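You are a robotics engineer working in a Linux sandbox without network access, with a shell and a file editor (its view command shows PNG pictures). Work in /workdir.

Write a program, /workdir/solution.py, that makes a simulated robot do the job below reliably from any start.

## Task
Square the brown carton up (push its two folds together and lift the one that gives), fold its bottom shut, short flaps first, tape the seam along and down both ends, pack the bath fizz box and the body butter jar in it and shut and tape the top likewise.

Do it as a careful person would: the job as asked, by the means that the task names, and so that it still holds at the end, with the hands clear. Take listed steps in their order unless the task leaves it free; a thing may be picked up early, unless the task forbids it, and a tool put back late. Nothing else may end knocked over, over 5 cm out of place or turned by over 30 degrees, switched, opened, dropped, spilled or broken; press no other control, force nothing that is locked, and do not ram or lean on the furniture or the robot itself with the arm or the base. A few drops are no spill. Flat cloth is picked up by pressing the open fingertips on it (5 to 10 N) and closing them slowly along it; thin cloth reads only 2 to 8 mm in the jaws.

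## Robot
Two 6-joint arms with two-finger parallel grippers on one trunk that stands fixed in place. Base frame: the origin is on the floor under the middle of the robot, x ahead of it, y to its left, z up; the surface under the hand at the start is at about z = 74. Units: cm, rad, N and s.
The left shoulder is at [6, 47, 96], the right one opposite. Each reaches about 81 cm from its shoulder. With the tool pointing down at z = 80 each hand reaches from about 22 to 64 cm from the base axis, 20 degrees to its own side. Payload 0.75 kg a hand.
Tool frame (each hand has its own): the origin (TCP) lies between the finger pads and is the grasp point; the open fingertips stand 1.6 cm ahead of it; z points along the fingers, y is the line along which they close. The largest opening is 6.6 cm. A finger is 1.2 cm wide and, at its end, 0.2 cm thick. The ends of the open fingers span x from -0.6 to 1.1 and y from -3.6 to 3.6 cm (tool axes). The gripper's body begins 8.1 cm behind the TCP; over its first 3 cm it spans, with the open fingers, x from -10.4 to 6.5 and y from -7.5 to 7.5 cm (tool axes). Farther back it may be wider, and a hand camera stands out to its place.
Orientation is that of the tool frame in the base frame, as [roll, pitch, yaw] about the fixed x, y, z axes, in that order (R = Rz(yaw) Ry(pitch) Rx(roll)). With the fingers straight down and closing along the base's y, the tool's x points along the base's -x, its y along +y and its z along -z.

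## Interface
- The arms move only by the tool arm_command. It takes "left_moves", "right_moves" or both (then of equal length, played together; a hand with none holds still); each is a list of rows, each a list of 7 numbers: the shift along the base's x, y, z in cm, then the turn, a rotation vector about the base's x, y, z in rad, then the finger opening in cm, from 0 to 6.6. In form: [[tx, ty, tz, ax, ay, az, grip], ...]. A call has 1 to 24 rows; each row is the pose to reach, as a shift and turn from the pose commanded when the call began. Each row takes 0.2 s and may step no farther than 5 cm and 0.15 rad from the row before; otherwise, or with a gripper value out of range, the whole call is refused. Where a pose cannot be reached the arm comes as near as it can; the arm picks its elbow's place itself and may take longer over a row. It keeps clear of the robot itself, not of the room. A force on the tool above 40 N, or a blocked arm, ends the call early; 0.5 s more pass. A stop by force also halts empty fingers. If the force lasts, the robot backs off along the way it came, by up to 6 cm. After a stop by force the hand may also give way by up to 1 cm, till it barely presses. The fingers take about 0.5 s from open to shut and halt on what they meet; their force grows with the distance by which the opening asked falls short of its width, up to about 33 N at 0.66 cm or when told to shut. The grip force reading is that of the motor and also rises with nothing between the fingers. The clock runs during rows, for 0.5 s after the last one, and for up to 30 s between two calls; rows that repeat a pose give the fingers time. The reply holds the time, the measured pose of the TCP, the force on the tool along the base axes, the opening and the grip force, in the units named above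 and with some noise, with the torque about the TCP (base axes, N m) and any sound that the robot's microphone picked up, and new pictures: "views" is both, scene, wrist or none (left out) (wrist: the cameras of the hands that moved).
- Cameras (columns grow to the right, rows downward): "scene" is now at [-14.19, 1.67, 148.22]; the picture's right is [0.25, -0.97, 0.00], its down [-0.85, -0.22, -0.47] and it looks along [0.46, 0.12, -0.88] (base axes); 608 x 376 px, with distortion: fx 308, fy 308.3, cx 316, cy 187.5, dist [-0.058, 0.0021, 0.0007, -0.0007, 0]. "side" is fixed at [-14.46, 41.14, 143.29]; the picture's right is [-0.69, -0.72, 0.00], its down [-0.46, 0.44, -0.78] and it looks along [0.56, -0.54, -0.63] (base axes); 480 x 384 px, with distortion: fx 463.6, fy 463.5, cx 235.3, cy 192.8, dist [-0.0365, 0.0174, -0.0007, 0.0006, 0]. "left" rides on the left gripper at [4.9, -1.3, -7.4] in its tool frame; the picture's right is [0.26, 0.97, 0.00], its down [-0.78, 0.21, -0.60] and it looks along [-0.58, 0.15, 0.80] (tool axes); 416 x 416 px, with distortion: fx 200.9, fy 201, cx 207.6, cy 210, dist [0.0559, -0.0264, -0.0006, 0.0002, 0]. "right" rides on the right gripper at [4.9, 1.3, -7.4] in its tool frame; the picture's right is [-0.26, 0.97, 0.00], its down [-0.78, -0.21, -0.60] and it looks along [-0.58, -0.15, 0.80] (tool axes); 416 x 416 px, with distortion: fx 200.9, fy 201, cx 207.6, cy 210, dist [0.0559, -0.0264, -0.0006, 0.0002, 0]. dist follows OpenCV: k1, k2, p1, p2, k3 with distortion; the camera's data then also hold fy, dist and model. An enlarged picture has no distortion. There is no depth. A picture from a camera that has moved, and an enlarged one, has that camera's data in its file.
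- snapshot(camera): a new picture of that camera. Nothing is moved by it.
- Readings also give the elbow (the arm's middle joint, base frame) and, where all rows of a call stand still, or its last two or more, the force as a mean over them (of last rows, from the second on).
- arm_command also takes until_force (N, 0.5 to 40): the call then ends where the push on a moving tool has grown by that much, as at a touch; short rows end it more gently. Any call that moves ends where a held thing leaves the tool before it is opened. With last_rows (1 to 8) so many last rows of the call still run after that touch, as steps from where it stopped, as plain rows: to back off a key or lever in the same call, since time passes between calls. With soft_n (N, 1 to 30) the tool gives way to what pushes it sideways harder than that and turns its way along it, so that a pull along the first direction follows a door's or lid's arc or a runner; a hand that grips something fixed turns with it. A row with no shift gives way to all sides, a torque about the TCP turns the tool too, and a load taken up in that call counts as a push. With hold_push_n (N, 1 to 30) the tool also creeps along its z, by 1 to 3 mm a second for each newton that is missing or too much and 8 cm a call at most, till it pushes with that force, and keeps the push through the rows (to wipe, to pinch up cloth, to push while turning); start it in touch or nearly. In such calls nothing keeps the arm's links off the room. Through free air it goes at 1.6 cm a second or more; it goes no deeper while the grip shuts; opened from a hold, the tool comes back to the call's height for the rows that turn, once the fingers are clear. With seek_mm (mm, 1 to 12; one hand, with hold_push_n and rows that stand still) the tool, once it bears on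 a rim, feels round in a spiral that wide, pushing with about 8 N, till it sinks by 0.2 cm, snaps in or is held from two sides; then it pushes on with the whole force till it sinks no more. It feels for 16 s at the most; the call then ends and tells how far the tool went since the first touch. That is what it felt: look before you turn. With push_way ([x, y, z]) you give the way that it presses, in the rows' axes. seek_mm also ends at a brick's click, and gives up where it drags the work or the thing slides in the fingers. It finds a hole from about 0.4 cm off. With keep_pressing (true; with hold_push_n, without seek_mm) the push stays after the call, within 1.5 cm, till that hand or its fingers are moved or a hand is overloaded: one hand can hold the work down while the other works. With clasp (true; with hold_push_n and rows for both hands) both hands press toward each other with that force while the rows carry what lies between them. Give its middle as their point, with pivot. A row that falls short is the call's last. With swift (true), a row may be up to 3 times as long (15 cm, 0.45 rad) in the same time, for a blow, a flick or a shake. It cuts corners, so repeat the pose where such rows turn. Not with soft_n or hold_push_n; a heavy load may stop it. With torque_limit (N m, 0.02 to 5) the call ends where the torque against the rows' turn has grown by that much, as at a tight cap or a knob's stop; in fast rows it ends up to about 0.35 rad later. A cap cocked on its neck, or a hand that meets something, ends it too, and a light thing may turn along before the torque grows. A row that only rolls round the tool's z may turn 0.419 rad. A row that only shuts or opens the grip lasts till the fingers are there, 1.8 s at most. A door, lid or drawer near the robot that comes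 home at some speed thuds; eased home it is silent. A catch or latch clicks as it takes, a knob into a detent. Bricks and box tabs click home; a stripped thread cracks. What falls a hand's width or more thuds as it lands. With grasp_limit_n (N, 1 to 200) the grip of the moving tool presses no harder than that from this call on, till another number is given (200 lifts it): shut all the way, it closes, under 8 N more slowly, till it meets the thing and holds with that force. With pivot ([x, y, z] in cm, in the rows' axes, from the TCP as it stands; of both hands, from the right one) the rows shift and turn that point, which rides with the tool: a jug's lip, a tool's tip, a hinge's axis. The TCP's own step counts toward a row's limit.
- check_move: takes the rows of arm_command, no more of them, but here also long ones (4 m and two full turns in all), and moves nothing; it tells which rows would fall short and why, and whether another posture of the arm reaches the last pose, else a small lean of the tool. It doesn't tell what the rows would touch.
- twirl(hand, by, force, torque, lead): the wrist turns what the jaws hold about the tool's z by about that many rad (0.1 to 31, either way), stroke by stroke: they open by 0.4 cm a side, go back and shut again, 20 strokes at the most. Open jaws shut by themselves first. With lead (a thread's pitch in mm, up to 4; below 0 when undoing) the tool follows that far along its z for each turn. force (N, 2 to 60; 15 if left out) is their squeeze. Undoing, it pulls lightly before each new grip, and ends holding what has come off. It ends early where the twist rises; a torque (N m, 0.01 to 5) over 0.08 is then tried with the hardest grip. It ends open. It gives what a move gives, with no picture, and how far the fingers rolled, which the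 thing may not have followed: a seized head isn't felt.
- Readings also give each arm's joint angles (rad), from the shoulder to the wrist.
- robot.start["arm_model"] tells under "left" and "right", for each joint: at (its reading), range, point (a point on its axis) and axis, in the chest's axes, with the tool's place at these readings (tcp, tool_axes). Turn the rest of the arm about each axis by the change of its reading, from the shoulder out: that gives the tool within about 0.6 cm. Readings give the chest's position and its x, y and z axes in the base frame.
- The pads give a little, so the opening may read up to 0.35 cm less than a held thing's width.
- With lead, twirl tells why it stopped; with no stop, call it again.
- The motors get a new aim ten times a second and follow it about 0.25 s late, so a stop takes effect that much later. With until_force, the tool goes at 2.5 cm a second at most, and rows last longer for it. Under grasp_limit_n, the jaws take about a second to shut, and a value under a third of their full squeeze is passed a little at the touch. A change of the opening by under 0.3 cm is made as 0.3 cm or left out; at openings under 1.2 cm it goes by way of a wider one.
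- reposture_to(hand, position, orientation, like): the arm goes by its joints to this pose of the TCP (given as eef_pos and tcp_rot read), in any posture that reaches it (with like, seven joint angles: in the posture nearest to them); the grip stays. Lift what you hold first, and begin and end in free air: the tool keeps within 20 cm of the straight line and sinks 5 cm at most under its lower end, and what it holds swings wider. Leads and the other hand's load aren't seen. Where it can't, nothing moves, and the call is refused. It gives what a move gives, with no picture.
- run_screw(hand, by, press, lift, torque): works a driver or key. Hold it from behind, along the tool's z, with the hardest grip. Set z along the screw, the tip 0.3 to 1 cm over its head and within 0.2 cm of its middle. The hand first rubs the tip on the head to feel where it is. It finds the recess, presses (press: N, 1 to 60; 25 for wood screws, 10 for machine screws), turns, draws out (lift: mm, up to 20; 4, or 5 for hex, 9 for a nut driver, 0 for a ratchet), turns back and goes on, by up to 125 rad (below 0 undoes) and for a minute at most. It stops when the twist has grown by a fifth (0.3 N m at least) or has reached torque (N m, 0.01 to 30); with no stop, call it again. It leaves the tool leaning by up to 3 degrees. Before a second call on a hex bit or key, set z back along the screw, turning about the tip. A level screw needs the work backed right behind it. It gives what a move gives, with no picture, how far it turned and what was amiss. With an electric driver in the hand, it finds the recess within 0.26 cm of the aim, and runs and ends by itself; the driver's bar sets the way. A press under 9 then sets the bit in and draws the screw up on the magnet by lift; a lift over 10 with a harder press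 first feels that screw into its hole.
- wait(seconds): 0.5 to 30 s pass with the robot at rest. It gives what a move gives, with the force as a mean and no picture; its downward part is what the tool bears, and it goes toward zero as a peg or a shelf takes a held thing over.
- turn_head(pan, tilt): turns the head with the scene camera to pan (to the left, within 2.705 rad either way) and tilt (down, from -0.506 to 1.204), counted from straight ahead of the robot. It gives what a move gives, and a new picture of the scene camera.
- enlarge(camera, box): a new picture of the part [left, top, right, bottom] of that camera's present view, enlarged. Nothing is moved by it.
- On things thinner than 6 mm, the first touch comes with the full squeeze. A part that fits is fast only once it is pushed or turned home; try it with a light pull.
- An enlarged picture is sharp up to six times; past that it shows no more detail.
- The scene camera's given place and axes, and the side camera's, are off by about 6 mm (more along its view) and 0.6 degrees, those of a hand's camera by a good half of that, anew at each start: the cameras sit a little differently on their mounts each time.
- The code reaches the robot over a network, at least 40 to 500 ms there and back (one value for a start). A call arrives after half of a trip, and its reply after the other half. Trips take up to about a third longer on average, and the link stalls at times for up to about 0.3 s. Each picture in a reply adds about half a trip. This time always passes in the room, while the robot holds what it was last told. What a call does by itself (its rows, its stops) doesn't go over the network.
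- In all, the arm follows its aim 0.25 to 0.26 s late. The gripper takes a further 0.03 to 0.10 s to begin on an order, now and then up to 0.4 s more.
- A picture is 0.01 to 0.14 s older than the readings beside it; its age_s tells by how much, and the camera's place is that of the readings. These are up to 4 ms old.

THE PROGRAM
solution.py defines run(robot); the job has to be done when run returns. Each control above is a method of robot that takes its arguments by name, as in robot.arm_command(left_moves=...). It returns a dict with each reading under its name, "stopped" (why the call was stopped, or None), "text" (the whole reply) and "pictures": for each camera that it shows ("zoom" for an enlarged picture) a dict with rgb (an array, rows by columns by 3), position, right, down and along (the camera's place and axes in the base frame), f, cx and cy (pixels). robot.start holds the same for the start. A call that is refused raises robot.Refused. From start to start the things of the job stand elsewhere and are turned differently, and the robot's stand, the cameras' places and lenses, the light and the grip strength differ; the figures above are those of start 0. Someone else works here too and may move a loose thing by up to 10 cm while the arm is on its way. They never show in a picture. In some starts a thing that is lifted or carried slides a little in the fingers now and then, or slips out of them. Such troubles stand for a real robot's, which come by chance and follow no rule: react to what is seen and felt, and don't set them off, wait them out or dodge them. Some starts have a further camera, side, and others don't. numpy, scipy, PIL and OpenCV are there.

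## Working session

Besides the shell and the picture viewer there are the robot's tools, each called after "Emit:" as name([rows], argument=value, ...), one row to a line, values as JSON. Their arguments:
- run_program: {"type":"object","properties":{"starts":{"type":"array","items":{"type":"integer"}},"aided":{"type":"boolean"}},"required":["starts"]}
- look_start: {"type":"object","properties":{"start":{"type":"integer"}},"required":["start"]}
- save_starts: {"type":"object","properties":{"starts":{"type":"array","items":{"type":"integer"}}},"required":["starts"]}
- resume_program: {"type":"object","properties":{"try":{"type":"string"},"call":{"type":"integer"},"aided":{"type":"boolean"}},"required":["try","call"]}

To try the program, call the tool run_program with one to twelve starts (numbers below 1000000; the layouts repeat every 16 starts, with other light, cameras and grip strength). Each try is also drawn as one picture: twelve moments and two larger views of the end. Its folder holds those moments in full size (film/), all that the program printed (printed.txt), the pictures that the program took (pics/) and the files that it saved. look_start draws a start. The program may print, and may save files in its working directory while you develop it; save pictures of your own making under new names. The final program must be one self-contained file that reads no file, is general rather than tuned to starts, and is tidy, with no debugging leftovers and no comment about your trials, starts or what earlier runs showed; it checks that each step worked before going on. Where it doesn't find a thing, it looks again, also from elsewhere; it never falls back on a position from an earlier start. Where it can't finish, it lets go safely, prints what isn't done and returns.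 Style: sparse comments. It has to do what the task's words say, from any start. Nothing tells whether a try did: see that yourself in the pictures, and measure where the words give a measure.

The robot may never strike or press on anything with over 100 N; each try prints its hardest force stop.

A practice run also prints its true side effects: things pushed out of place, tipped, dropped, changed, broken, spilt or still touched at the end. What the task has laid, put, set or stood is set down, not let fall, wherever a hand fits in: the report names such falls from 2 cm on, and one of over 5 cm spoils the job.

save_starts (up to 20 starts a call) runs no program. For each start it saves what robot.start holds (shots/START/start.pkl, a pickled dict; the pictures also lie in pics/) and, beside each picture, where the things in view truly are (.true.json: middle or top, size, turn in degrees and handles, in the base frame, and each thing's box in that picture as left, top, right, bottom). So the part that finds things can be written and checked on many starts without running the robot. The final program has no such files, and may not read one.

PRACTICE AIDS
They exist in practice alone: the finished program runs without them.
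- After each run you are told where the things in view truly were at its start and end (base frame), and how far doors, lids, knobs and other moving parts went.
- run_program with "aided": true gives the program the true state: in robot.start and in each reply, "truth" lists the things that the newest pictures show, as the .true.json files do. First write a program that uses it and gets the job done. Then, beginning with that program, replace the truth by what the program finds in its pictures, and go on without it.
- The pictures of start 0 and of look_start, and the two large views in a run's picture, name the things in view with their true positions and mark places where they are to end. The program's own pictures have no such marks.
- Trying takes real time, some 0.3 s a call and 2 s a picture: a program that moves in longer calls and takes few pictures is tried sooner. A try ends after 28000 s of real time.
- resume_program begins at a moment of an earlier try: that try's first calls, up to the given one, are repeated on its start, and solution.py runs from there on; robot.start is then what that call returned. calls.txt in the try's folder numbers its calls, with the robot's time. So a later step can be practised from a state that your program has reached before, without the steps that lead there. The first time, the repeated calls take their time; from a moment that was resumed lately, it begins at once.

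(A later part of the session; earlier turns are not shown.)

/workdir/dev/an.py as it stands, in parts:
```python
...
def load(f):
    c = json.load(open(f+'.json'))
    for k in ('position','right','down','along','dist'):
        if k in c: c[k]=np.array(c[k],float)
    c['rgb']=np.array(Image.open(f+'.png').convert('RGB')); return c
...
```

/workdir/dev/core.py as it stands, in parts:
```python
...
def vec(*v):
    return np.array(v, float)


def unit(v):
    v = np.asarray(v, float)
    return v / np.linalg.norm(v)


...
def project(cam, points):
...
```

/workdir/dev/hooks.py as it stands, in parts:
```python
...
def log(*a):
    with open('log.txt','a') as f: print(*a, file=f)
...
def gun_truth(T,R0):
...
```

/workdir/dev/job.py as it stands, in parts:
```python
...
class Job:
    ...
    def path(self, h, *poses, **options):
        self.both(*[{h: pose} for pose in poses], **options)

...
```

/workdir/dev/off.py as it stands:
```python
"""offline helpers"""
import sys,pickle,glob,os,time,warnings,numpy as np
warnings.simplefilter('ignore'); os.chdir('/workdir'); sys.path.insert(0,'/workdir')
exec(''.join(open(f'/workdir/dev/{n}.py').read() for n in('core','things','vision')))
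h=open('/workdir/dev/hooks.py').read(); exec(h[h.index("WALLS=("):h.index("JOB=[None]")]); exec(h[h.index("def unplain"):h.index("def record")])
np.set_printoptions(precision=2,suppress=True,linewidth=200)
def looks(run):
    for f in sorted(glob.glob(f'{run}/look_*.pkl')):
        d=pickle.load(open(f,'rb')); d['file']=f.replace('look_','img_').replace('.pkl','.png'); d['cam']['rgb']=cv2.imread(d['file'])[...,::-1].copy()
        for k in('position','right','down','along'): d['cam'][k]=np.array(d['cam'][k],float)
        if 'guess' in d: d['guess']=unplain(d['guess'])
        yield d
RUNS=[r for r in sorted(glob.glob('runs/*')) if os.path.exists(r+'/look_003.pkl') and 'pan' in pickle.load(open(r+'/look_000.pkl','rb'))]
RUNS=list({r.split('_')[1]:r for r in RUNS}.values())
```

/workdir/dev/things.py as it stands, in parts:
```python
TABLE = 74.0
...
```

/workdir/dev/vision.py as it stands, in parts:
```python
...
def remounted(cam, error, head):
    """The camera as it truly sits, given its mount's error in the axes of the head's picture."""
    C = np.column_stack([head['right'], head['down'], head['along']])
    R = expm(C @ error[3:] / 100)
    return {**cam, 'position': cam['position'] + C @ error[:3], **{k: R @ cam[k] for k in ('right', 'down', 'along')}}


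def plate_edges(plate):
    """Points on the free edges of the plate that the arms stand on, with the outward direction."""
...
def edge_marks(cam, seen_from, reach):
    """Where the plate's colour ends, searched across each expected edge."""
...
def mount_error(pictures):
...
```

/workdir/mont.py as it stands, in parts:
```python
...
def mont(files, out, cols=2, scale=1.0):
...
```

```bash
cd /workdir && cat dev/mock.py && cat dev/t1.py && cat dev/col.py && cat lg.sh tl.sh mont.py && ls runs | tr '\n' ' '
```

```text
"""Dry run: python3 dev/mock.py START  (ideal arms, static truth)."""
import warnings; warnings.simplefilter("ignore")
import sys,os,pickle,json,copy,runpy,numpy as np
sys.path.insert(0,'/workdir/dev'); os.chdir('/workdir')
from core import *
from lay import L
class Mock:
    class Refused(Exception): pass
    def __init__(s,n):
        s.start=pickle.load(open(f'/workdir/shots/{n%16}/start.pkl','rb'))
        T=dict(L[n%16]); T.setdefault('red tape gun',{'name':'red tape gun','centre':[41,-43,76.9],'yaw':10,'tilt':0,'handles':[[32.1,-46.3,76.9]]})
        s.start['truth']=list(T.values()); s.r={k:v for k,v in s.start.items() if k not in('pictures','arm_model')}; s.r['stopped']=None; s.r['text']=''
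        s.arm={h:Arm(s.start,h) for h in HANDS}; s.q={h:np.array(s.start[h+'_joint angles'])[s.arm[h].used] for h in HANDS}
        s.cmd={h:s.arm[h].fk(s.q[h])[:2] for h in HANDS}; s.trace=[]; s.calls=0
    def put(s,h,p,R,like=None):
        a=s.arm[h]; q=a.nearest(p,R,s.q[h] if like is None else like)
        if q is None: print('MOCK miss',h,p); q=s.q[h]
        if like is None and np.abs(q-s.q[h]).max()>0.45: print('MOCK jump',h,np.round(p),np.round(q,2),np.round(s.q[h],2))
        s.q[h]=q; s.r[h+'_eef_pos']=list(p); s.r[h+'_tcp_rot']=list(Rot.from_matrix(R).as_euler('xyz')); s.r[h+'_joint angles']=list(np.insert(q,2,0))
    def reply(s,dt=0.5,pics=()):
        s.r['clock']+=dt; s.calls+=1; r=dict(s.r); r['pictures']={k:s.start['pictures'].get(k,s.start['pictures']['scene']) for k in pics}; return r
    def arm_command(s,left_moves=None,right_moves=None,**o):
        M={h:m for h,m in(('left',left_moves),('right',right_moves)) if m}; n=len(next(iter(M.values())))
        for i in range(n):
            for h,m in M.items():
                p,R=s.cmd[h]; s.put(h,p+m[i][:3],expm(m[i][3:6])@R); s.r[h+'_opening']=max(m[i][6],2.2 if h=='right' else 4.8); s.r[h+'_gripper_force']=20
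            s.trace.append((s.calls,dict(s.q),{h:s.r[h+'_opening'] for h in HANDS}))
        for h,m in M.items(): p,R=s.cmd[h]; s.cmd[h]=(p+m[-1][:3],expm(m[-1][3:6])@R)
        return s.reply(0.2*n+0.7)
    def reposture_to(s,hand,position,orientation,like=None):
        R=Rot.from_euler('xyz',orientation).as_matrix(); s.put(hand,np.array(position),R,np.delete(like,2)); s.cmd[hand]=(np.array(position),R); return s.reply(2)
    def snapshot(s,camera): return s.reply(.2,[camera])
    def enlarge(s,camera,box): return s.reply(.2,['zoom'])
    def turn_head(s,pan,tilt): return s.reply(1,['scene'])
    def wait(s,seconds): return s.reply(seconds)
if __name__=='__main__':
    n=int(sys.argv[1]); m=Mock(n); d=f'/tmp/mock_start{n}'; os.makedirs(d,exist_ok=True); os.chdir(d); os.system('rm -f *')
    try: runpy.run_path('/workdir/solution.py')['run'](m)
    finally:
        print('calls',m.calls,'clock',round(m.r['clock']))
        for h in HANDS:
            Q=np.array([t[1][h] for t in m.trace]); print(h,'qmin',Q.min(0).round(2),'qmax',Q.max(0).round(2))
        for h in HANDS:
            c=sorted({(t[0],round(abs(t[1][h][4]),1)) for t in m.trace if abs(t[1][h][4])<0.27}); c and print(h,'near singular',dict(c[::-1]))
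        pickle.dump(m.trace,open('trace.pkl','wb'))
exec(open('/workdir/dev/off.py').read())
import itertools
print(RUNS)
L=list(itertools.islice(looks('runs/066_start16'),4))
print(backproject(L[0]['cam'],(88/0.9,145/0.9),83.3),backproject(L[1]['cam'],((1031-547)/0.9,146/0.9),83.3),backproject(L[2]['cam'],(300,137/0.9),83.3))
print({k:v for k,v in L[0]['cam'].items() if k!='rgb'}); print([ (d['cam']['position']) for d in L])
import sys,pickle,glob,numpy as np
sys.path.insert(0,'/workdir/dev')
src=''.join(open(f'/workdir/dev/{n}.py').read() for n in('core','things','job')); exec(src)
np.set_printoptions(precision=2,suppress=True,linewidth=200)
def at(cam,P,r=2):
    u,v=project(cam,P); H,W=cam['rgb'].shape[:2]
    if not(r<u<W-r-1 and r<v<H-r-1): return np.full(3,np.nan)
    return np.median(cam['rgb'][int(v)-r:int(v)+r+1,int(u)-r:int(u)+r+1].reshape(-1,3),0)
import json
for n in range(16):
    st=pickle.load(open(f'shots/{n}/start.pkl','rb')); cam=st['pictures']['scene']; T={t['name']:t for t in json.load(open(f'shots/{n}/pics/000_scene.true.json'))['things']}
    P=np.array([(x,y,74) for x in range(23,56,2) for y in range(-45,40,2)]); uv=project(cam,P).astype(int); ok=(uv[:,0]>=0)&(uv[:,0]<608)&(uv[:,1]>=0)&(uv[:,1]<376)
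    C=cam['rgb'][uv[ok,1],uv[ok,0]].astype(float); g=np.log((C[:,1]+5)**2/(C[:,0]+5)/(C[:,2]+5)); tab=np.median(C[(g>np.percentile(g,60))],0)
    def f(c): l=np.log((c+4)/(tab+4)); return f'{l[0]-l[1]:5.2f},{l[1]-l[2]:5.2f},{np.exp(l[1]):4.2f}'
    o=f'{n:2d} tab {tab.astype(int)} plate {f(at(cam,vec(5,0,83.3)))}'
    for k,name,d in(('cart','brown carton back wall',(0,0,0)),('jar','body butter jar',(0,0,2.7)),('box','bath fizz box',(0,0,2.5))):
        if name in T: o+=f' {k} {f(at(cam,vec(*T[name]["centre"])+d,1))}'
    if 'red tape gun' in T: o+=f' red {f(at(cam,vec(*T["red tape gun"]["handles"][0])+(0,0,1),1))}'
    print(o)
#!/bin/bash
# lg.sh RUN PATTERN [head N]
grep -E "$2" runs/$1/log.txt | sed -E 's/e1z=[-0-9.]* //; s/ t=[0-9]+//; s/-0\.0/0/g; s/^([a-z]{4})[a-z_]*:/\1:/; s/the force on the tool passed.*//' | cut -c1-${4:-170} | head -${3:-40}
#!/bin/bash
# tl.sh RUN : condensed tape log
sed -E 's/e1z=[-0-9.]* //; s/ t=[0-9]+//; s/-0\.0([, ])/0\1/g; s/ th=[0-9]+//; s/\| r [^ ]* /| /; s/c=//; s/,(85.9|78.5)//; s/o=2.2.(2[5-9]|3.) \|//; s/F\[90 90 90 90\] //; s/^\? //; s/ F=[^ ]*//; s/<module>:0 //; s/ y-?[0-9]+ \|//; s/ +roller / r /; s/heard=//; s/lean=/L/' runs/$1/log.txt | awk '/^>/{gsub(/[ ()]/,""); printf "%-15s", substr($0,2); next}{print}' | cut -c1-${2:-150}
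import sys
from PIL import Image, ImageDraw
def mont(files, out, cols=2, scale=1.0):
    ims=[Image.open(f).convert('RGB') for f in files]
    ims=[i.resize((int(i.width*scale),int(i.height*scale)),Image.LANCZOS) for i in ims]
    w=max(i.width for i in ims); h=max(i.height for i in ims)
    W=Image.new('RGB',(w*cols,h*((len(ims)+cols-1)//cols)))
    for j,im in enumerate(ims):
        ImageDraw.Draw(im).text((3,3),files[j].split('/')[-1][:-4],fill=(255,255,0))
        W.paste(im,((j%cols)*w,(j//cols)*h))
    W.save(out)
if __name__=='__main__':
    mont(sys.argv[4:], sys.argv[1], int(sys.argv[2]), float(sys.argv[3]))
002_start0 003_start0 004_start3 005_start3 006_start3 007_start12 007_start3 008_start12 009_start12 010_start12 010_start28 011_start12 012_start12 013_start12 014_start12 015_start12 015_start28 015_start44 016_start12 016_start28 017_start28 018_start28 019_start12 019_start44 019_start60 020_start44 021_start44 022_start44 023_start44 024_start44 025_start44 026_start44 027_start44 028_start44 029_start44 030_start44 031_start44 032_start44 033_start44 034_start44 035_start44 036_start44 037_start44 038_start44 039_start44 040_start44 041_start44 042_start44 043_start44 044_start44 045_start44 046_start0 046_start1 046_start12 046_start13 046_start14 046_start6 046_start7 046_start8 047_start7 048_start7 049_start12 050_start0 050_start6 050_start7 050_start8 051_start6 051_start7 051_start8 052_start14 052_start6 052_start7 052_start8 053_start14 053_start6 053_start7 053_start8 054_start7 055_start7 056_start7 057_start7 058_start7 059_start44 059_start7 060_start7 061_start7 062_start7 063_start7 064_start7 065_start7 066_start16 066_start17 066_start19 066_start25 066_start26 066_start28 
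```

```bash
cd /workdir && cat > dev/t1.py <<'E'
exec(open('/workdir/dev/off.py').read())
for i,d in enumerate(looks('runs/066_start16')):
    g=d.get('guess'); print(i,d['kind'],d['tag'],d['cam']['rgb'].shape[:2],(g.roll,g.flaps) if isinstance(g,Carton) else '', end=' ; ')
E
python3 dev/t1.py; python3 mont.py pics/m.png 2 1 runs/066_start16/img_00[0-3].png
```

```text
0 scene survey:5 (376, 608)  ; 1 scene survey:5 (376, 608)  ; 2 scene survey:5 (376, 608)  ; 3 scene survey:5 (376, 608)  ; 4 box survey:6 (378, 608)  ; 5 jar survey:6 (378, 608)  ; 6 scene survey:7 (376, 608)  ; 7 gun survey:7 (378, 608)  ; 8 scene arrange:7 (376, 608)  ; 9 flat arrange:7 (378, 608)  ; 10 scene arrange:7 (376, 608)  ; 11 flat arrange:7 (378, 608)  ; 12 scene arrange:7 (376, 608)  ; 13 flat arrange:7 (378, 608)  ; 14 scene arrange:7 (376, 608)  ; 15 flat arrange:7 (378, 608)  ; 16 carton square_up:4 (378, 608) (0, (0, 0, 0, 0)) ; 17 carton roll_over:3 (378, 608) (0, (0, 0, 0, 0)) ; 18 carton roll_over:33 (378, 608) (90, (0, 0, 0, 0)) ; 19 carton roll_over:33 (378, 608) (90, (0.2, 0.4, 0.0, 0.1)) ; 20 carton roll_over:40 (378, 608) (90, (0.2, 0.4, 0.0, 0.1)) ; 21 carton splay:2 (378, 608) (90, (0.2, 0.4, 0.0, 0.1)) ; 22 carton splay:13 (378, 608) (90, (-50, -50, 0, 0)) ; 23 carton fold:2 (378, 608) (90, (-51.0, -49.9, 0.0, 0.1)) ; 24 carton fold:13 (378, 608) (90, (-50, -50, 95, 103)) ; 25 carton fold:28 (378, 608) (90, (-50, 88, 90, 90)) ; 26 carton fold:35 (378, 608) (90, (90, 90, 90, 90)) ; 27 scene take_gun:4 (376, 608)  ; 28 gun take_gun:4 (378, 608)  ; 29 gun take_gun:24 (378, 608)  ; 30 carton tape:2 (378, 608) (90, (90.3, 89.1, 90.0, 90.0)) ; 31 gun tape:43 (378, 608)  ; 32 gun tape:45 (378, 608)  ; 33 gun tape:57 (378, 608)  ; 34 gun tape:63 (378, 608)  ; 35 carton tape:64 (378,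 608) (90, (90.3, 89.0, 90.0, 90.0)) ; 36 gun return_gun:4 (378, 608)  ; 37 carton roll_over:3 (378, 608) (90, (90.3, 90.3, 90.0, 90.0)) ; 38 carton roll_over:40 (378, 608) (270, (0, 0, 0, 0)) ; 39 carton splay:2 (378, 608) (270, (1.5, 1.4, 0.3, 0.1)) ; 40 carton splay:13 (378, 608) (270, (-50, -50, 0, 0)) ; 41 box pick:4 (378, 608)  ; 42 wrist_box pick:12 (416, 416)  ; 43 box pick:12 (378, 608)  ; 44 carton pack:3 (378, 608) (270, (-49.5, -50.0, 0.3, 0.1)) ; 45 carton pack:17 (378, 608) (270, (-49.5, -50.0, 0.3, 0.1)) ; 46 jar pick:4 (378, 608)  ; 47 wrist_jar pick:12 (416, 416)  ; 48 jar pick:12 (378, 608)  ; 49 carton pack:3 (378, 608) (270, (-49.4, -50.0, 0.3, 0.1)) ; 50 carton pack:17 (378, 608) (270, (-49.5, -50.0, 0.3, 0.1)) ; 51 carton fold:2 (378, 608) (270, (-49.5, -49.9, 0.3, 0.1)) ; 52 carton fold:13 (378, 608) (270, (-50, -50, 95, 103)) ; 53 carton fold:28 (378, 608) (270, (-50, 88, 90, 90)) ; 54 carton fold:35 (378, 608) (270, (90, 90, 90, 90)) ; 55 scene take_gun:4 (376, 608)  ; 56 gun take_gun:4 (378, 608)  ; 57 gun take_gun:24 (378, 608)  ; 58 carton tape:2 (378, 608) (270, (90.3, 89.2, 90.0, 90.0)) ; 59 gun tape:43 (378, 608)  ; 60 gun tape:45 (378, 608)  ; 61 gun tape:57 (378, 608)  ; 62 gun tape:63 (378, 608)  ; 63 carton tape:64 (378, 608) (270, (90.3, 89.1, 90.0, 90.0)) ; 64 gun return_gun:4 (378, 608)  ; 
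```

View /workdir/pics/m.png

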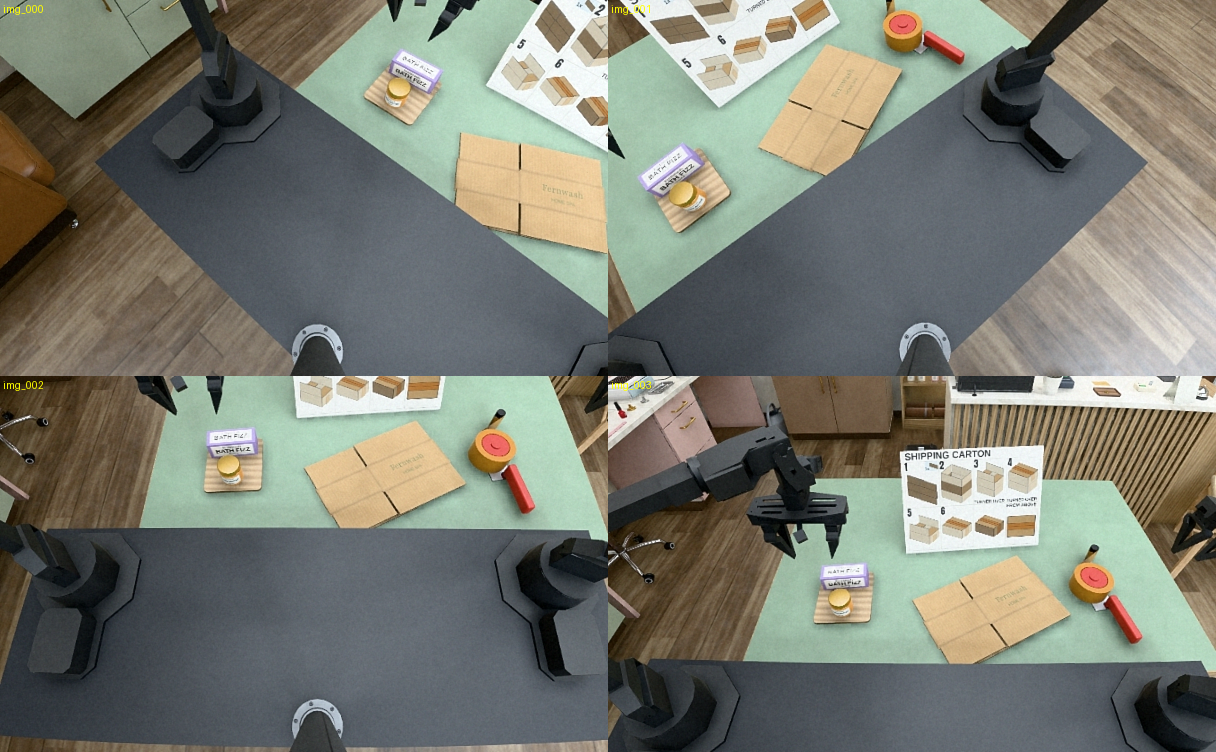

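```bash
cd /workdir && cat > dev/t1.py <<'E'
exec(open('/workdir/dev/off.py').read())
import itertools
PLATE[:]=(-23.8,18.0,60.9,83.3)
P={r:[d['cam'] for d in itertools.islice(looks(r),4)] for r in RUNS}
print({k:v for k,v in P[RUNS[0]][0].items() if k!='rgb'})
for it in range(3):
    E={}; F={}
    for r,pics in P.items():
        t=time.time(); e,m=mount_error(pics); E[r]=e; F[r]=[edge_marks(c,remounted(c,e,c),4) for c in pics]
        if it==2: print(r[5:],e,round(m,2),[int(f[2].sum()) for f in F[r]],round(time.time()-t,2))
    def res(x):
        pts=plate_edges(x[:4])[0]; out=[]
        for i,r in enumerate(P):
            e=x[4+6*i:10+6*i]
            out+=[np.sum((project(remounted(c,e,c),pts)-m)*n,1)[g] for c,(m,n,g) in zip(P[r],F[r])]+[e/5]
        return np.concatenate(out)
    s=least_squares(res,np.r_[PLATE,np.concatenate(list(E.values()))],loss='soft_l1',f_scale=0.3); PLATE[:]=s.x[:4]; print(PLATE,s.x[4:].reshape(-1,6).mean(0),s.x[4:].reshape(-1,6).std(0))
E
python3 dev/t1.py
```

```text
{'position': array([-16.25,   3.74, 147.48]), 'right': array([ 0.64, -0.77,  0.  ]), 'down': array([-0.71, -0.6 , -0.36]), 'along': array([ 0.28,  0.23, -0.93]), 'f': 308.0, 'cx': 316.0, 'cy': 187.5, 'fy': 308.3, 'dist': array([-0.06,  0.  ,  0.  , -0.  ,  0.  ]), 'model': 'radial', 'age_s': 0.112}
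[-24.44  22.42  67.7   74.48] [ 0.11 -0.24  1.26 -0.23  0.16 -0.28] [0.31 0.59 0.9  0.71 0.47 0.52]
[-24.18  19.45  63.04  80.07] [ 0.1  -0.05  0.51 -0.23  0.16 -0.27] [0.29 0.56 0.84 0.73 0.47 0.53]
050_start0 [ 0.18 -0.77  0.85 -1.62 -0.06  0.12] 0.14 [100, 97, 131, 51] 0.06
046_start1 [-0.24  0.64  1.12  1.24  0.75  0.67] 0.16 [100, 99, 80, 50] 0.05
049_start12 [-0.38 -0.    2.15 -0.07 -0.3  -0.03] 0.14 [100, 100, 124, 50] 0.06
046_start13 [-0.01 -1.02  1.26 -0.21  0.32  0.06] 0.12 [100, 100, 136, 50] 0.05
053_start14 [ 0.47  0.82 -0.41  0.69 -0.33 -0.88] 0.2 [100, 100, 113, 50] 0.05
053_start6 [ 0.21 -0.3   0.3  -1.09  0.1  -0.09] 0.17 [100, 99, 148, 53] 0.06
053_start7 [ 0.32  0.11 -0.28 -0.19 -0.06  0.65] 0.13 [100, 100, 141, 51] 0.05
053_start8 [ 0.13  0.31 -0.87  0.43  0.53 -0.45] 0.12 [100, 100, 149, 52] 0.05
066_start16 [ 0.53  0.38  1.55  0.08 -0.75 -0.15] 0.17 [100, 100, 81, 50] 0.05
066_start17 [ 0.07 -0.16 -0.24 -0.52  0.67 -0.37] 0.13 [100, 101, 150, 62] 0.05
066_start19 [ 0.33 -0.25  1.06 -0.54 -0.35 -1.  ] 0.15 [100, 100, 117, 50] 0.05
066_start25 [ 0.25  0.34 -0.24 -0.98  0.83 -0.84] 0.1 [100, 100, 61, 50] 0.05
066_start26 [ 0.03 -0.95  0.06 -0.38  0.11 -0.84] 0.44 [100, 100, 142, 51] 0.06
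066_start28 [-0.46  0.22  0.72  0.11  0.7  -0.73] 0.15 [100, 100, 150, 54] 0.05
[-23.98  17.14  59.41  84.4 ] [ 0.1   0.09 -0.07 -0.23  0.15 -0.28] [0.27 0.52 0.79 0.72 0.47 0.53]
```

```bash
cd /workdir && sed -i 's/pts=plate_edges(x\[:4\])\[0\]/pts=plate_edges([*x[:3],83.3])[0]/; s/PLATE\[:\]=s.x\[:4\]/PLATE[:3]=s.x[:3]/; s/if it==2: print/if it==9: print/' dev/t1.py && python3 dev/t1.py | tail -3; python3 mont.py pics/m.png 4 0.62 runs/066_start16/img_0{04,07,15,16,18,19,21,22,24,25,26,29,31,32,33,35}.png
```

```text
[-24.03  17.72  60.33  83.3 ] [ 0.11  0.07  0.07 -0.22  0.15 -0.28] [0.28 0.52 0.8  0.71 0.47 0.52]
[-24.04  17.72  60.33  83.3 ] [ 0.1   0.07  0.08 -0.22  0.15 -0.28] [0.28 0.51 0.8  0.71 0.47 0.53]
[-24.04  17.72  60.33  83.3 ] [ 0.1   0.07  0.07 -0.22  0.15 -0.28] [0.28 0.51 0.8  0.7  0.47 0.53]
```

View /workdir/pics/m.png

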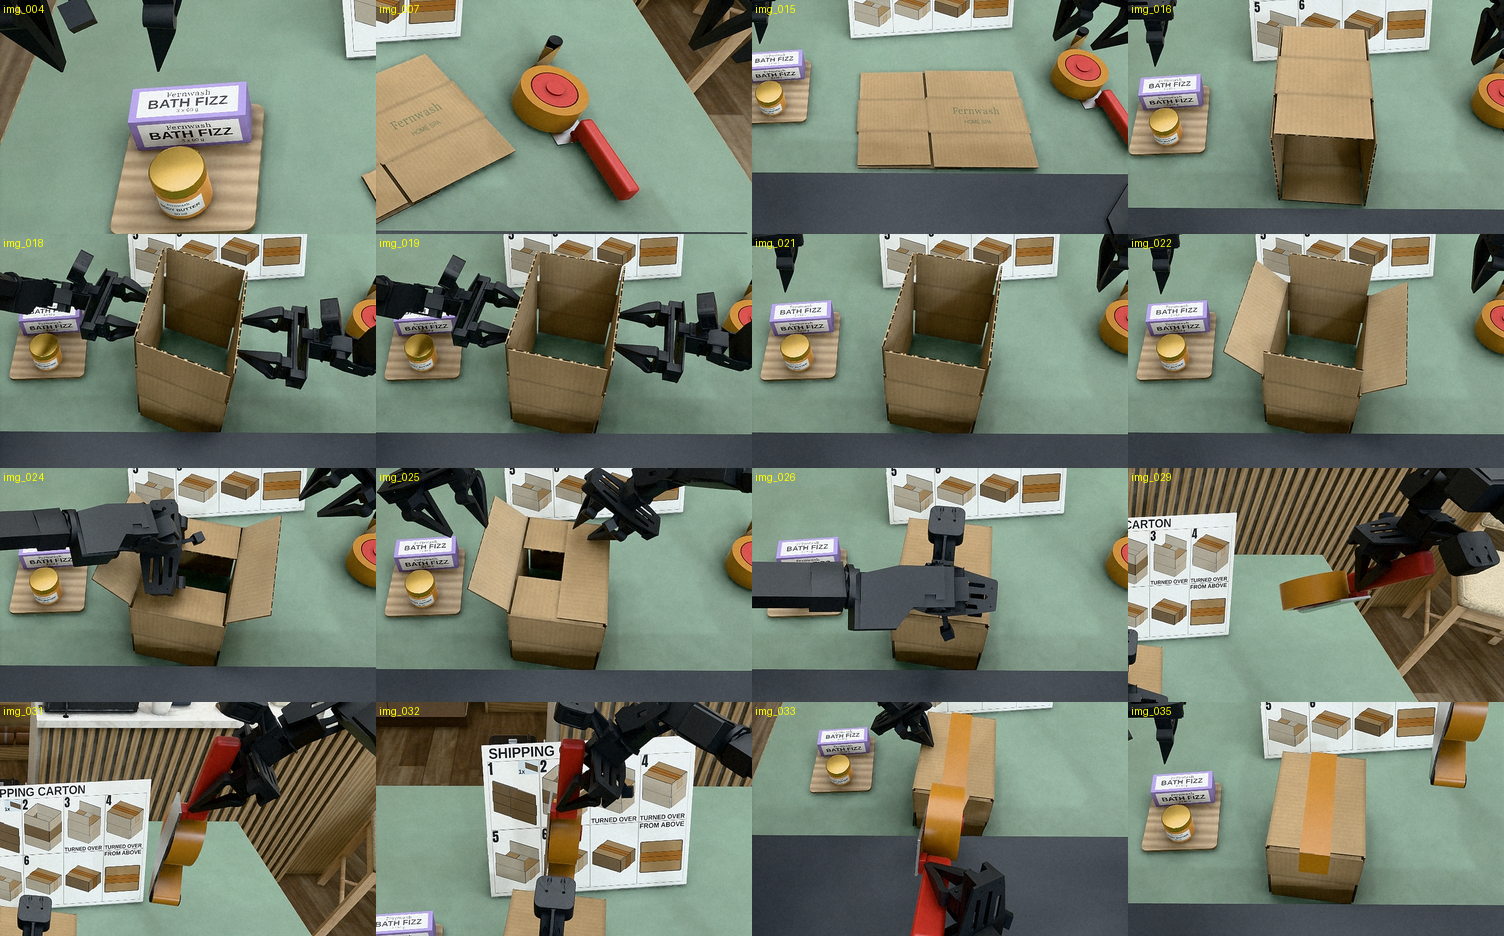

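```bash
cd /workdir && sed -i 's/^PLATE = .*/PLATE = vec(-24.04, 17.72, 60.33, 83.3)/' dev/vision.py && cat > dev/t1.py <<'E'
exec(open('/workdir/dev/off.py').read())
for r in RUNS:
    out={'s':[],'z':[],'w':[]}
    for d in looks(r):
        L=np.log(cv2.GaussianBlur(d['cam']['rgb'].astype(np.float32),(0,0),1)+6)[::3,::3].reshape(-1,3); a=L[:,0]-L[:,1]; b=L[:,1]-L[:,2]
        m=(b-a>0.2)&(a<-0.04)&(L[:,1]>4)
        if m.mean()>0.03: out['w' if 'wrist' in d['kind'] else 's' if d['kind']=='scene' else 'z'].append([np.median(a[m]),np.median(b[m]),np.exp(np.median(L[m,1]))/100,m.mean()])
    print(r[5:],*[f'{k} {np.mean(v,0)} sd {np.std(v,0)[:3]}' for k,v in out.items() if v and k!='s'])
E
python3 dev/t1.py; python3 - <<'E'
import pickle,glob,sys
sys.path.insert(0,'/workdir')
from mont import mont
F=[f for f in sorted(glob.glob('/workdir/runs/06[56]*/look_*.pkl')) if 'wrist' in pickle.load(open(f,'rb'))['kind']]
mont([f.replace('look_','img_').replace('.pkl','.png') for f in F][:8],'/workdir/pics/m.png',4,0.8)
E
```

```text
050_start0 z [-0.12  0.25  1.5   0.48] sd [0.   0.   0.07]
046_start1 z [-0.26  0.07  1.63  0.58] sd [0.   0.   0.02]
049_start12 z [-0.22  0.06  1.89  0.41] sd [0.   0.   0.05]
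046_start13 z [-0.14  0.19  1.58  0.51] sd [0.   0.   0.08]
053_start14 z [-0.18  0.1   1.66  0.55] sd [0.   0.   0.08]
053_start6 z [-0.15  0.15  1.65  0.47] sd [0.   0.   0.08]
053_start7 z [-0.16  0.16  1.33  0.48] sd [0.   0.   0.09]
053_start8 z [-0.14  0.18  1.38  0.5 ] sd [0.   0.   0.07]
066_start16 z [-0.18  0.12  1.67  0.45] sd [0.   0.   0.08] w [-0.17  0.14  1.68  0.29] sd [0.   0.01 0.08]
066_start17 z [-0.14  0.12  1.64  0.46] sd [0.   0.   0.07]
066_start19 z [-0.14  0.12  1.42  0.49] sd [0.   0.   0.05]
066_start25 z [-0.25  0.11  1.49  0.46] sd [0.   0.   0.08] w [-0.16  0.16  1.38  0.25] sd [0.   0.01 0.02]
066_start26 z [-0.19  0.08  2.04  0.49] sd [0.   0.   0.08] w [-0.17  0.1   1.97  0.22] sd [0.   0.01 0.15]
066_start28 z [-0.12  0.17  2.    0.48] sd [0.   0.   0.09] w [-0.13  0.17  1.71  0.25] sd [0.   0.   0.06]
```

View /workdir/pics/m.png

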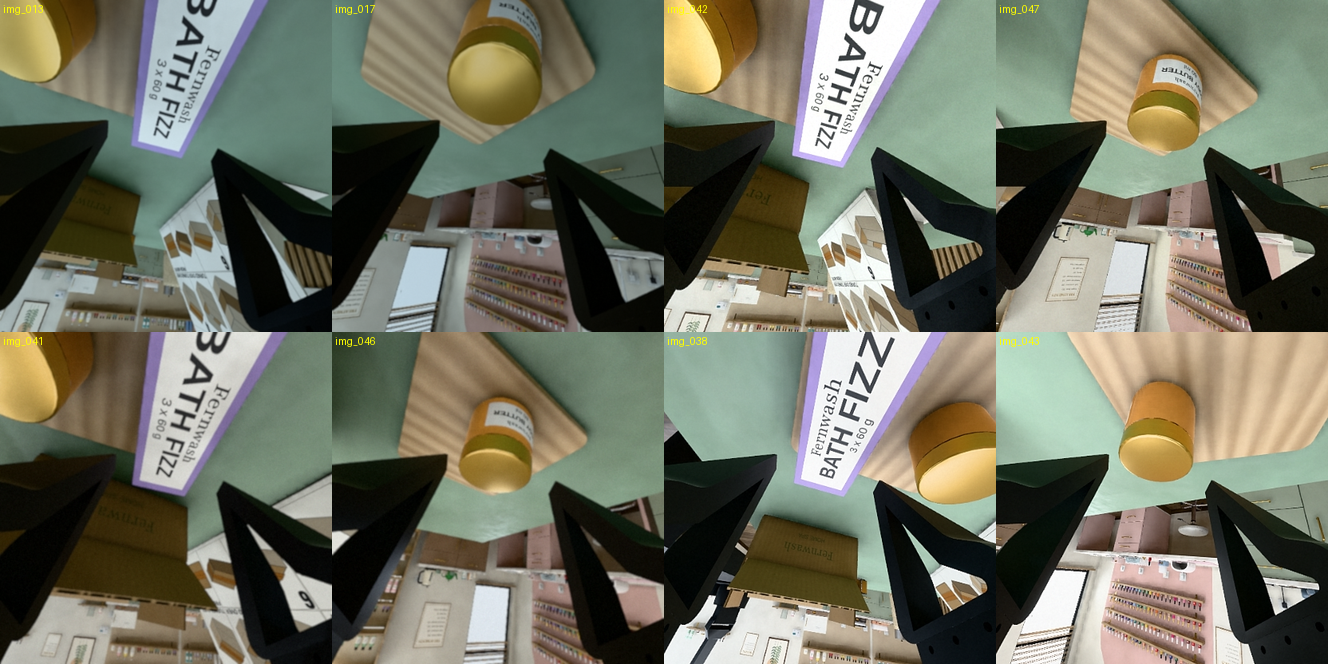

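```bash
cd /workdir && cp dev/vision.py dev/vision0.py && cat >> dev/vision.py <<'E'


def ramp(x, edge, width):
    return np.clip((x - edge) / width, -1, 1)


def log_colours(rgb):
    return np.log(cv2.GaussianBlur(rgb.astype(np.float32), (0, 0), 0.9) + 6)


def table_colour(cam):
    """The colour of the table, which is the least red thing on it, as this camera sees it."""
    points = np.array([(x, y, TABLE) for x in range(22, 57) for y in range(-45, 36)])
    u, v = project(cam, points[unit(cam['along']) @ (points - cam['position']).T > 15]).astype(int).T
    inside = (u >= 0) & (v >= 0) & (u < cam['rgb'].shape[1]) & (v < cam['rgb'].shape[0])
    logs = log_colours(cam['rgb'])[v[inside], u[inside]]
    logs = logs[logs[:, 1] > np.median(logs[:, 1]) - 0.4]
    red = logs[:, 0] - logs[:, 1]
    return np.median(logs[red < np.percentile(red, 15) + 0.05], axis=0)


class Picture:
    """Rates each pixel for a material: 1 if it shows it, -1 if not, 0 if it shows what may hide it."""

    def __init__(self, cam, table):
        self.cam = cam
        r, g, b = np.moveaxis(log_colours(cam['rgb']) - table, 2, 0)
        self.red, self.yellow, self.light = r - g, g - b, np.maximum(r - 0.15, g)
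        self.robot = (self.light < -0.4) & (self.yellow < -0.03) & (self.red < 0.3) | (self.light < -1.7)

    def rate(self, material):
        red, yellow = self.red, self.yellow
        warm, scarlet = ramp(red, 0.16, 0.05), ramp(red - 0.6 * yellow, 0.5, 0.1)
        gold = np.minimum(np.minimum(warm, -scarlet), ramp(yellow - 0.25 * red, 0.33, 0.08))
        pale = np.minimum(-ramp(yellow, -0.07, 0.04), -scarlet)
        shows, hides = {'card': (np.minimum(warm, ramp(yellow, 0, 0.05)), scarlet > 0),
                        'red': (scarlet, gold > 0),
                        'orange': (gold, (scarlet > 0) | (pale > 0) & (self.light < 0.1)),
                        'jar': (gold, False),
                        'box': (pale, gold > 0)}[material]
        return np.where(self.robot | hides, 0, shows).astype(np.float32)
E
cat > dev/t1.py <<'E'
exec(open('/workdir/dev/off.py').read())
rows=[]
for r,idx in(('runs/066_start16',((4,'jar'),(4,'box'),(7,'orange'),(18,'card'))),('runs/066_start26',((4,'jar'),(7,'red'),(30,'orange'),(23,'card'))),('runs/066_start28',((4,'jar'),(4,'box'),(28,'orange'),(22,'card')))):
    L=list(looks(r)); tab=table_colour(L[3]['cam']); print(np.exp(tab)-6)
    a=[];b=[]
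    for i,m in idx:
        c=L[i]['cam']; p=Picture(c,tab); w=p.rate(m); a.append(c['rgb'][:376,100:500]); b.append(np.repeat((w[:376,100:500,None]*127+128).astype(np.uint8),3,2))
    rows+=[np.hstack(a),np.hstack(b)]
cv2.imwrite('pics/m.png',cv2.resize(np.vstack(rows),None,fx=0.65,fy=0.65,interpolation=cv2.INTER_AREA)[...,::-1])
E
python3 dev/t1.py
```

```text
[163.94 194.38 173.29]
[177.44 213.28 196.84]
[215.53 241.31 205.02]
```

View /workdir/pics/m.png

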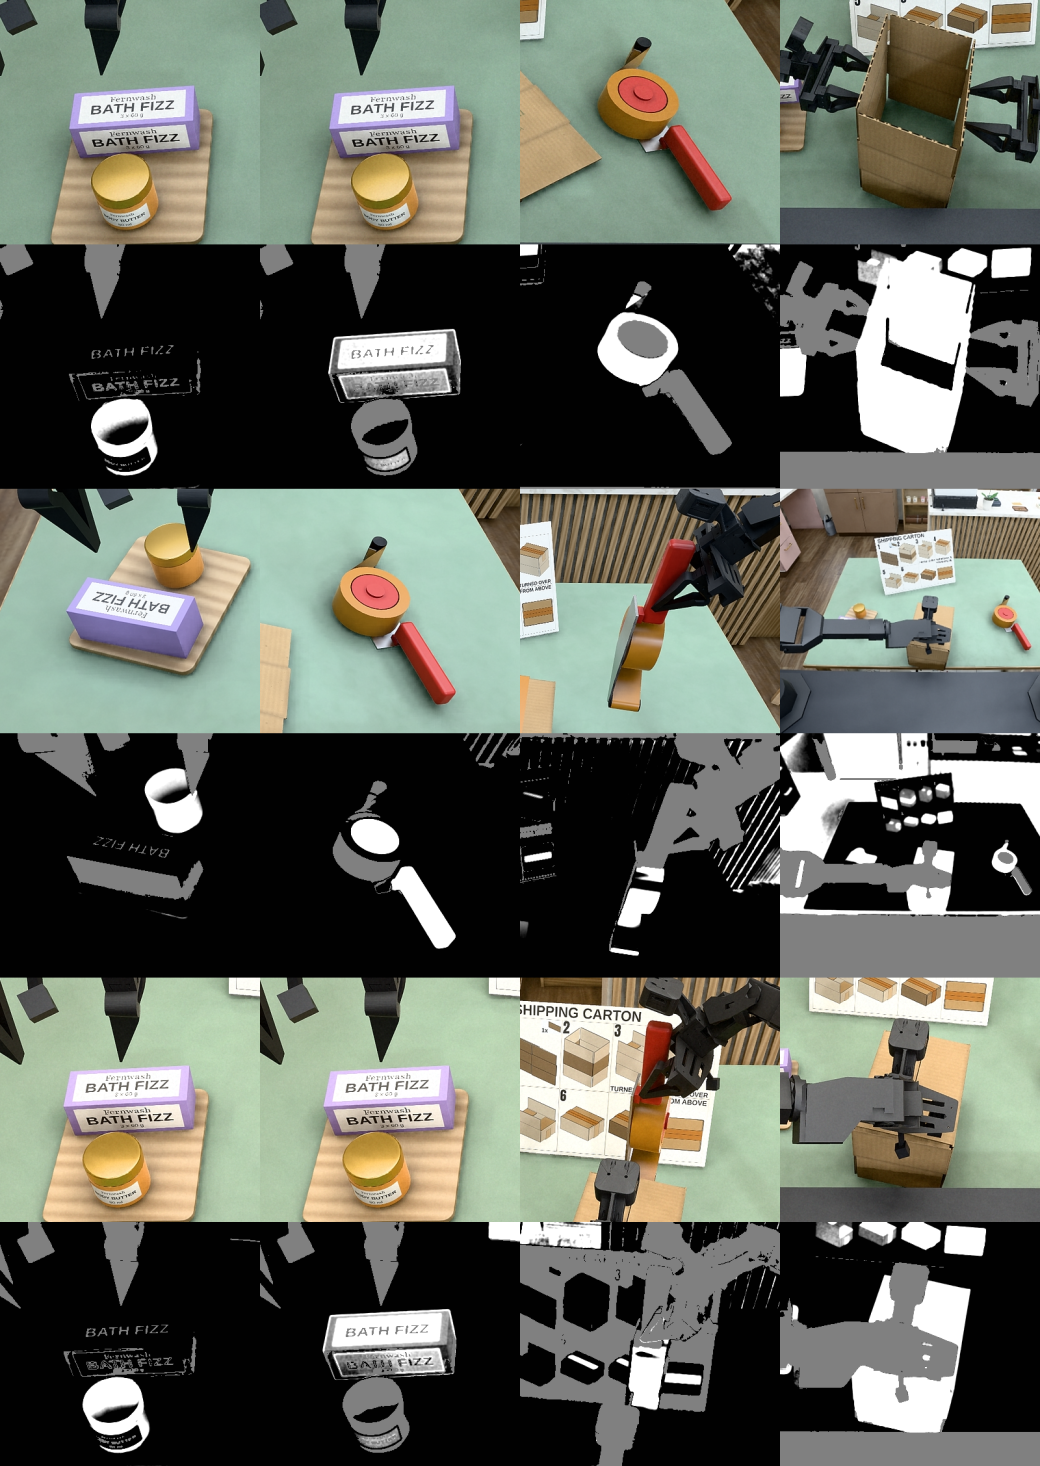

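```bash
cd /workdir && cat > dev/t1.py <<'E'
exec(open('/workdir/dev/off.py').read())
ims=[]
for r,i in(('runs/066_start16',7),('runs/066_start16',29),('runs/066_start16',31),('runs/066_start16',34),('runs/066_start16',36),('runs/066_start25',31)):
    L=list(looks(r)); e,_=mount_error([d['cam'] for d in L[:4]]); d=L[i]; print(d['kind'],d['tag'])
    if d['kind']!='gun': continue
    cam=remounted(d['cam'],e,L[3]['cam']); o,R=gun_truth(d['truth'],d['guess'][1])
    im=cv2.resize(cam['rgb'],None,fx=2,fy=2,interpolation=cv2.INTER_CUBIC); t=np.linspace(0,6.2832,40)
    def line(P,c): cv2.polylines(im,[((project(cam,o+np.array(P)@R.T)*2+0.5)*16).astype(np.int32)],False,c,1,cv2.LINE_AA,4)
    for z in(-2.4,2.4):
        line(np.c_[12.9+5.4*np.cos(t),2.6+5.4*np.sin(t),z+0*t],(0,0,255)); line(np.c_[23.5+1.2*np.cos(t),-3.4+1.2*np.sin(t),z+0*t],(0,0,255))
    for z in(-1.5,1.5): line([(-6,-1.2,z),(6,-1.2,z),(6,1.2,z),(-6,1.2,z),(-6,-1.2,z)],(0,255,255))
    u,v=(project(cam,o+R@vec(9.3,1,0))*2).astype(int); u=np.clip(u,250,966); v=np.clip(v,300,456); ims.append(im[v-300:v+300,u-250:u+250])
while len(ims)<6: ims.append(ims[0]*0)
cv2.imwrite('pics/m.png',np.vstack([np.hstack(ims[:3]),np.hstack(ims[3:])])[...,::-1])
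E
python3 dev/t1.py
```

```text
gun survey:7
gun take_gun:24
gun tape:43
gun tape:63
gun return_gun:4
gun tape:45
```

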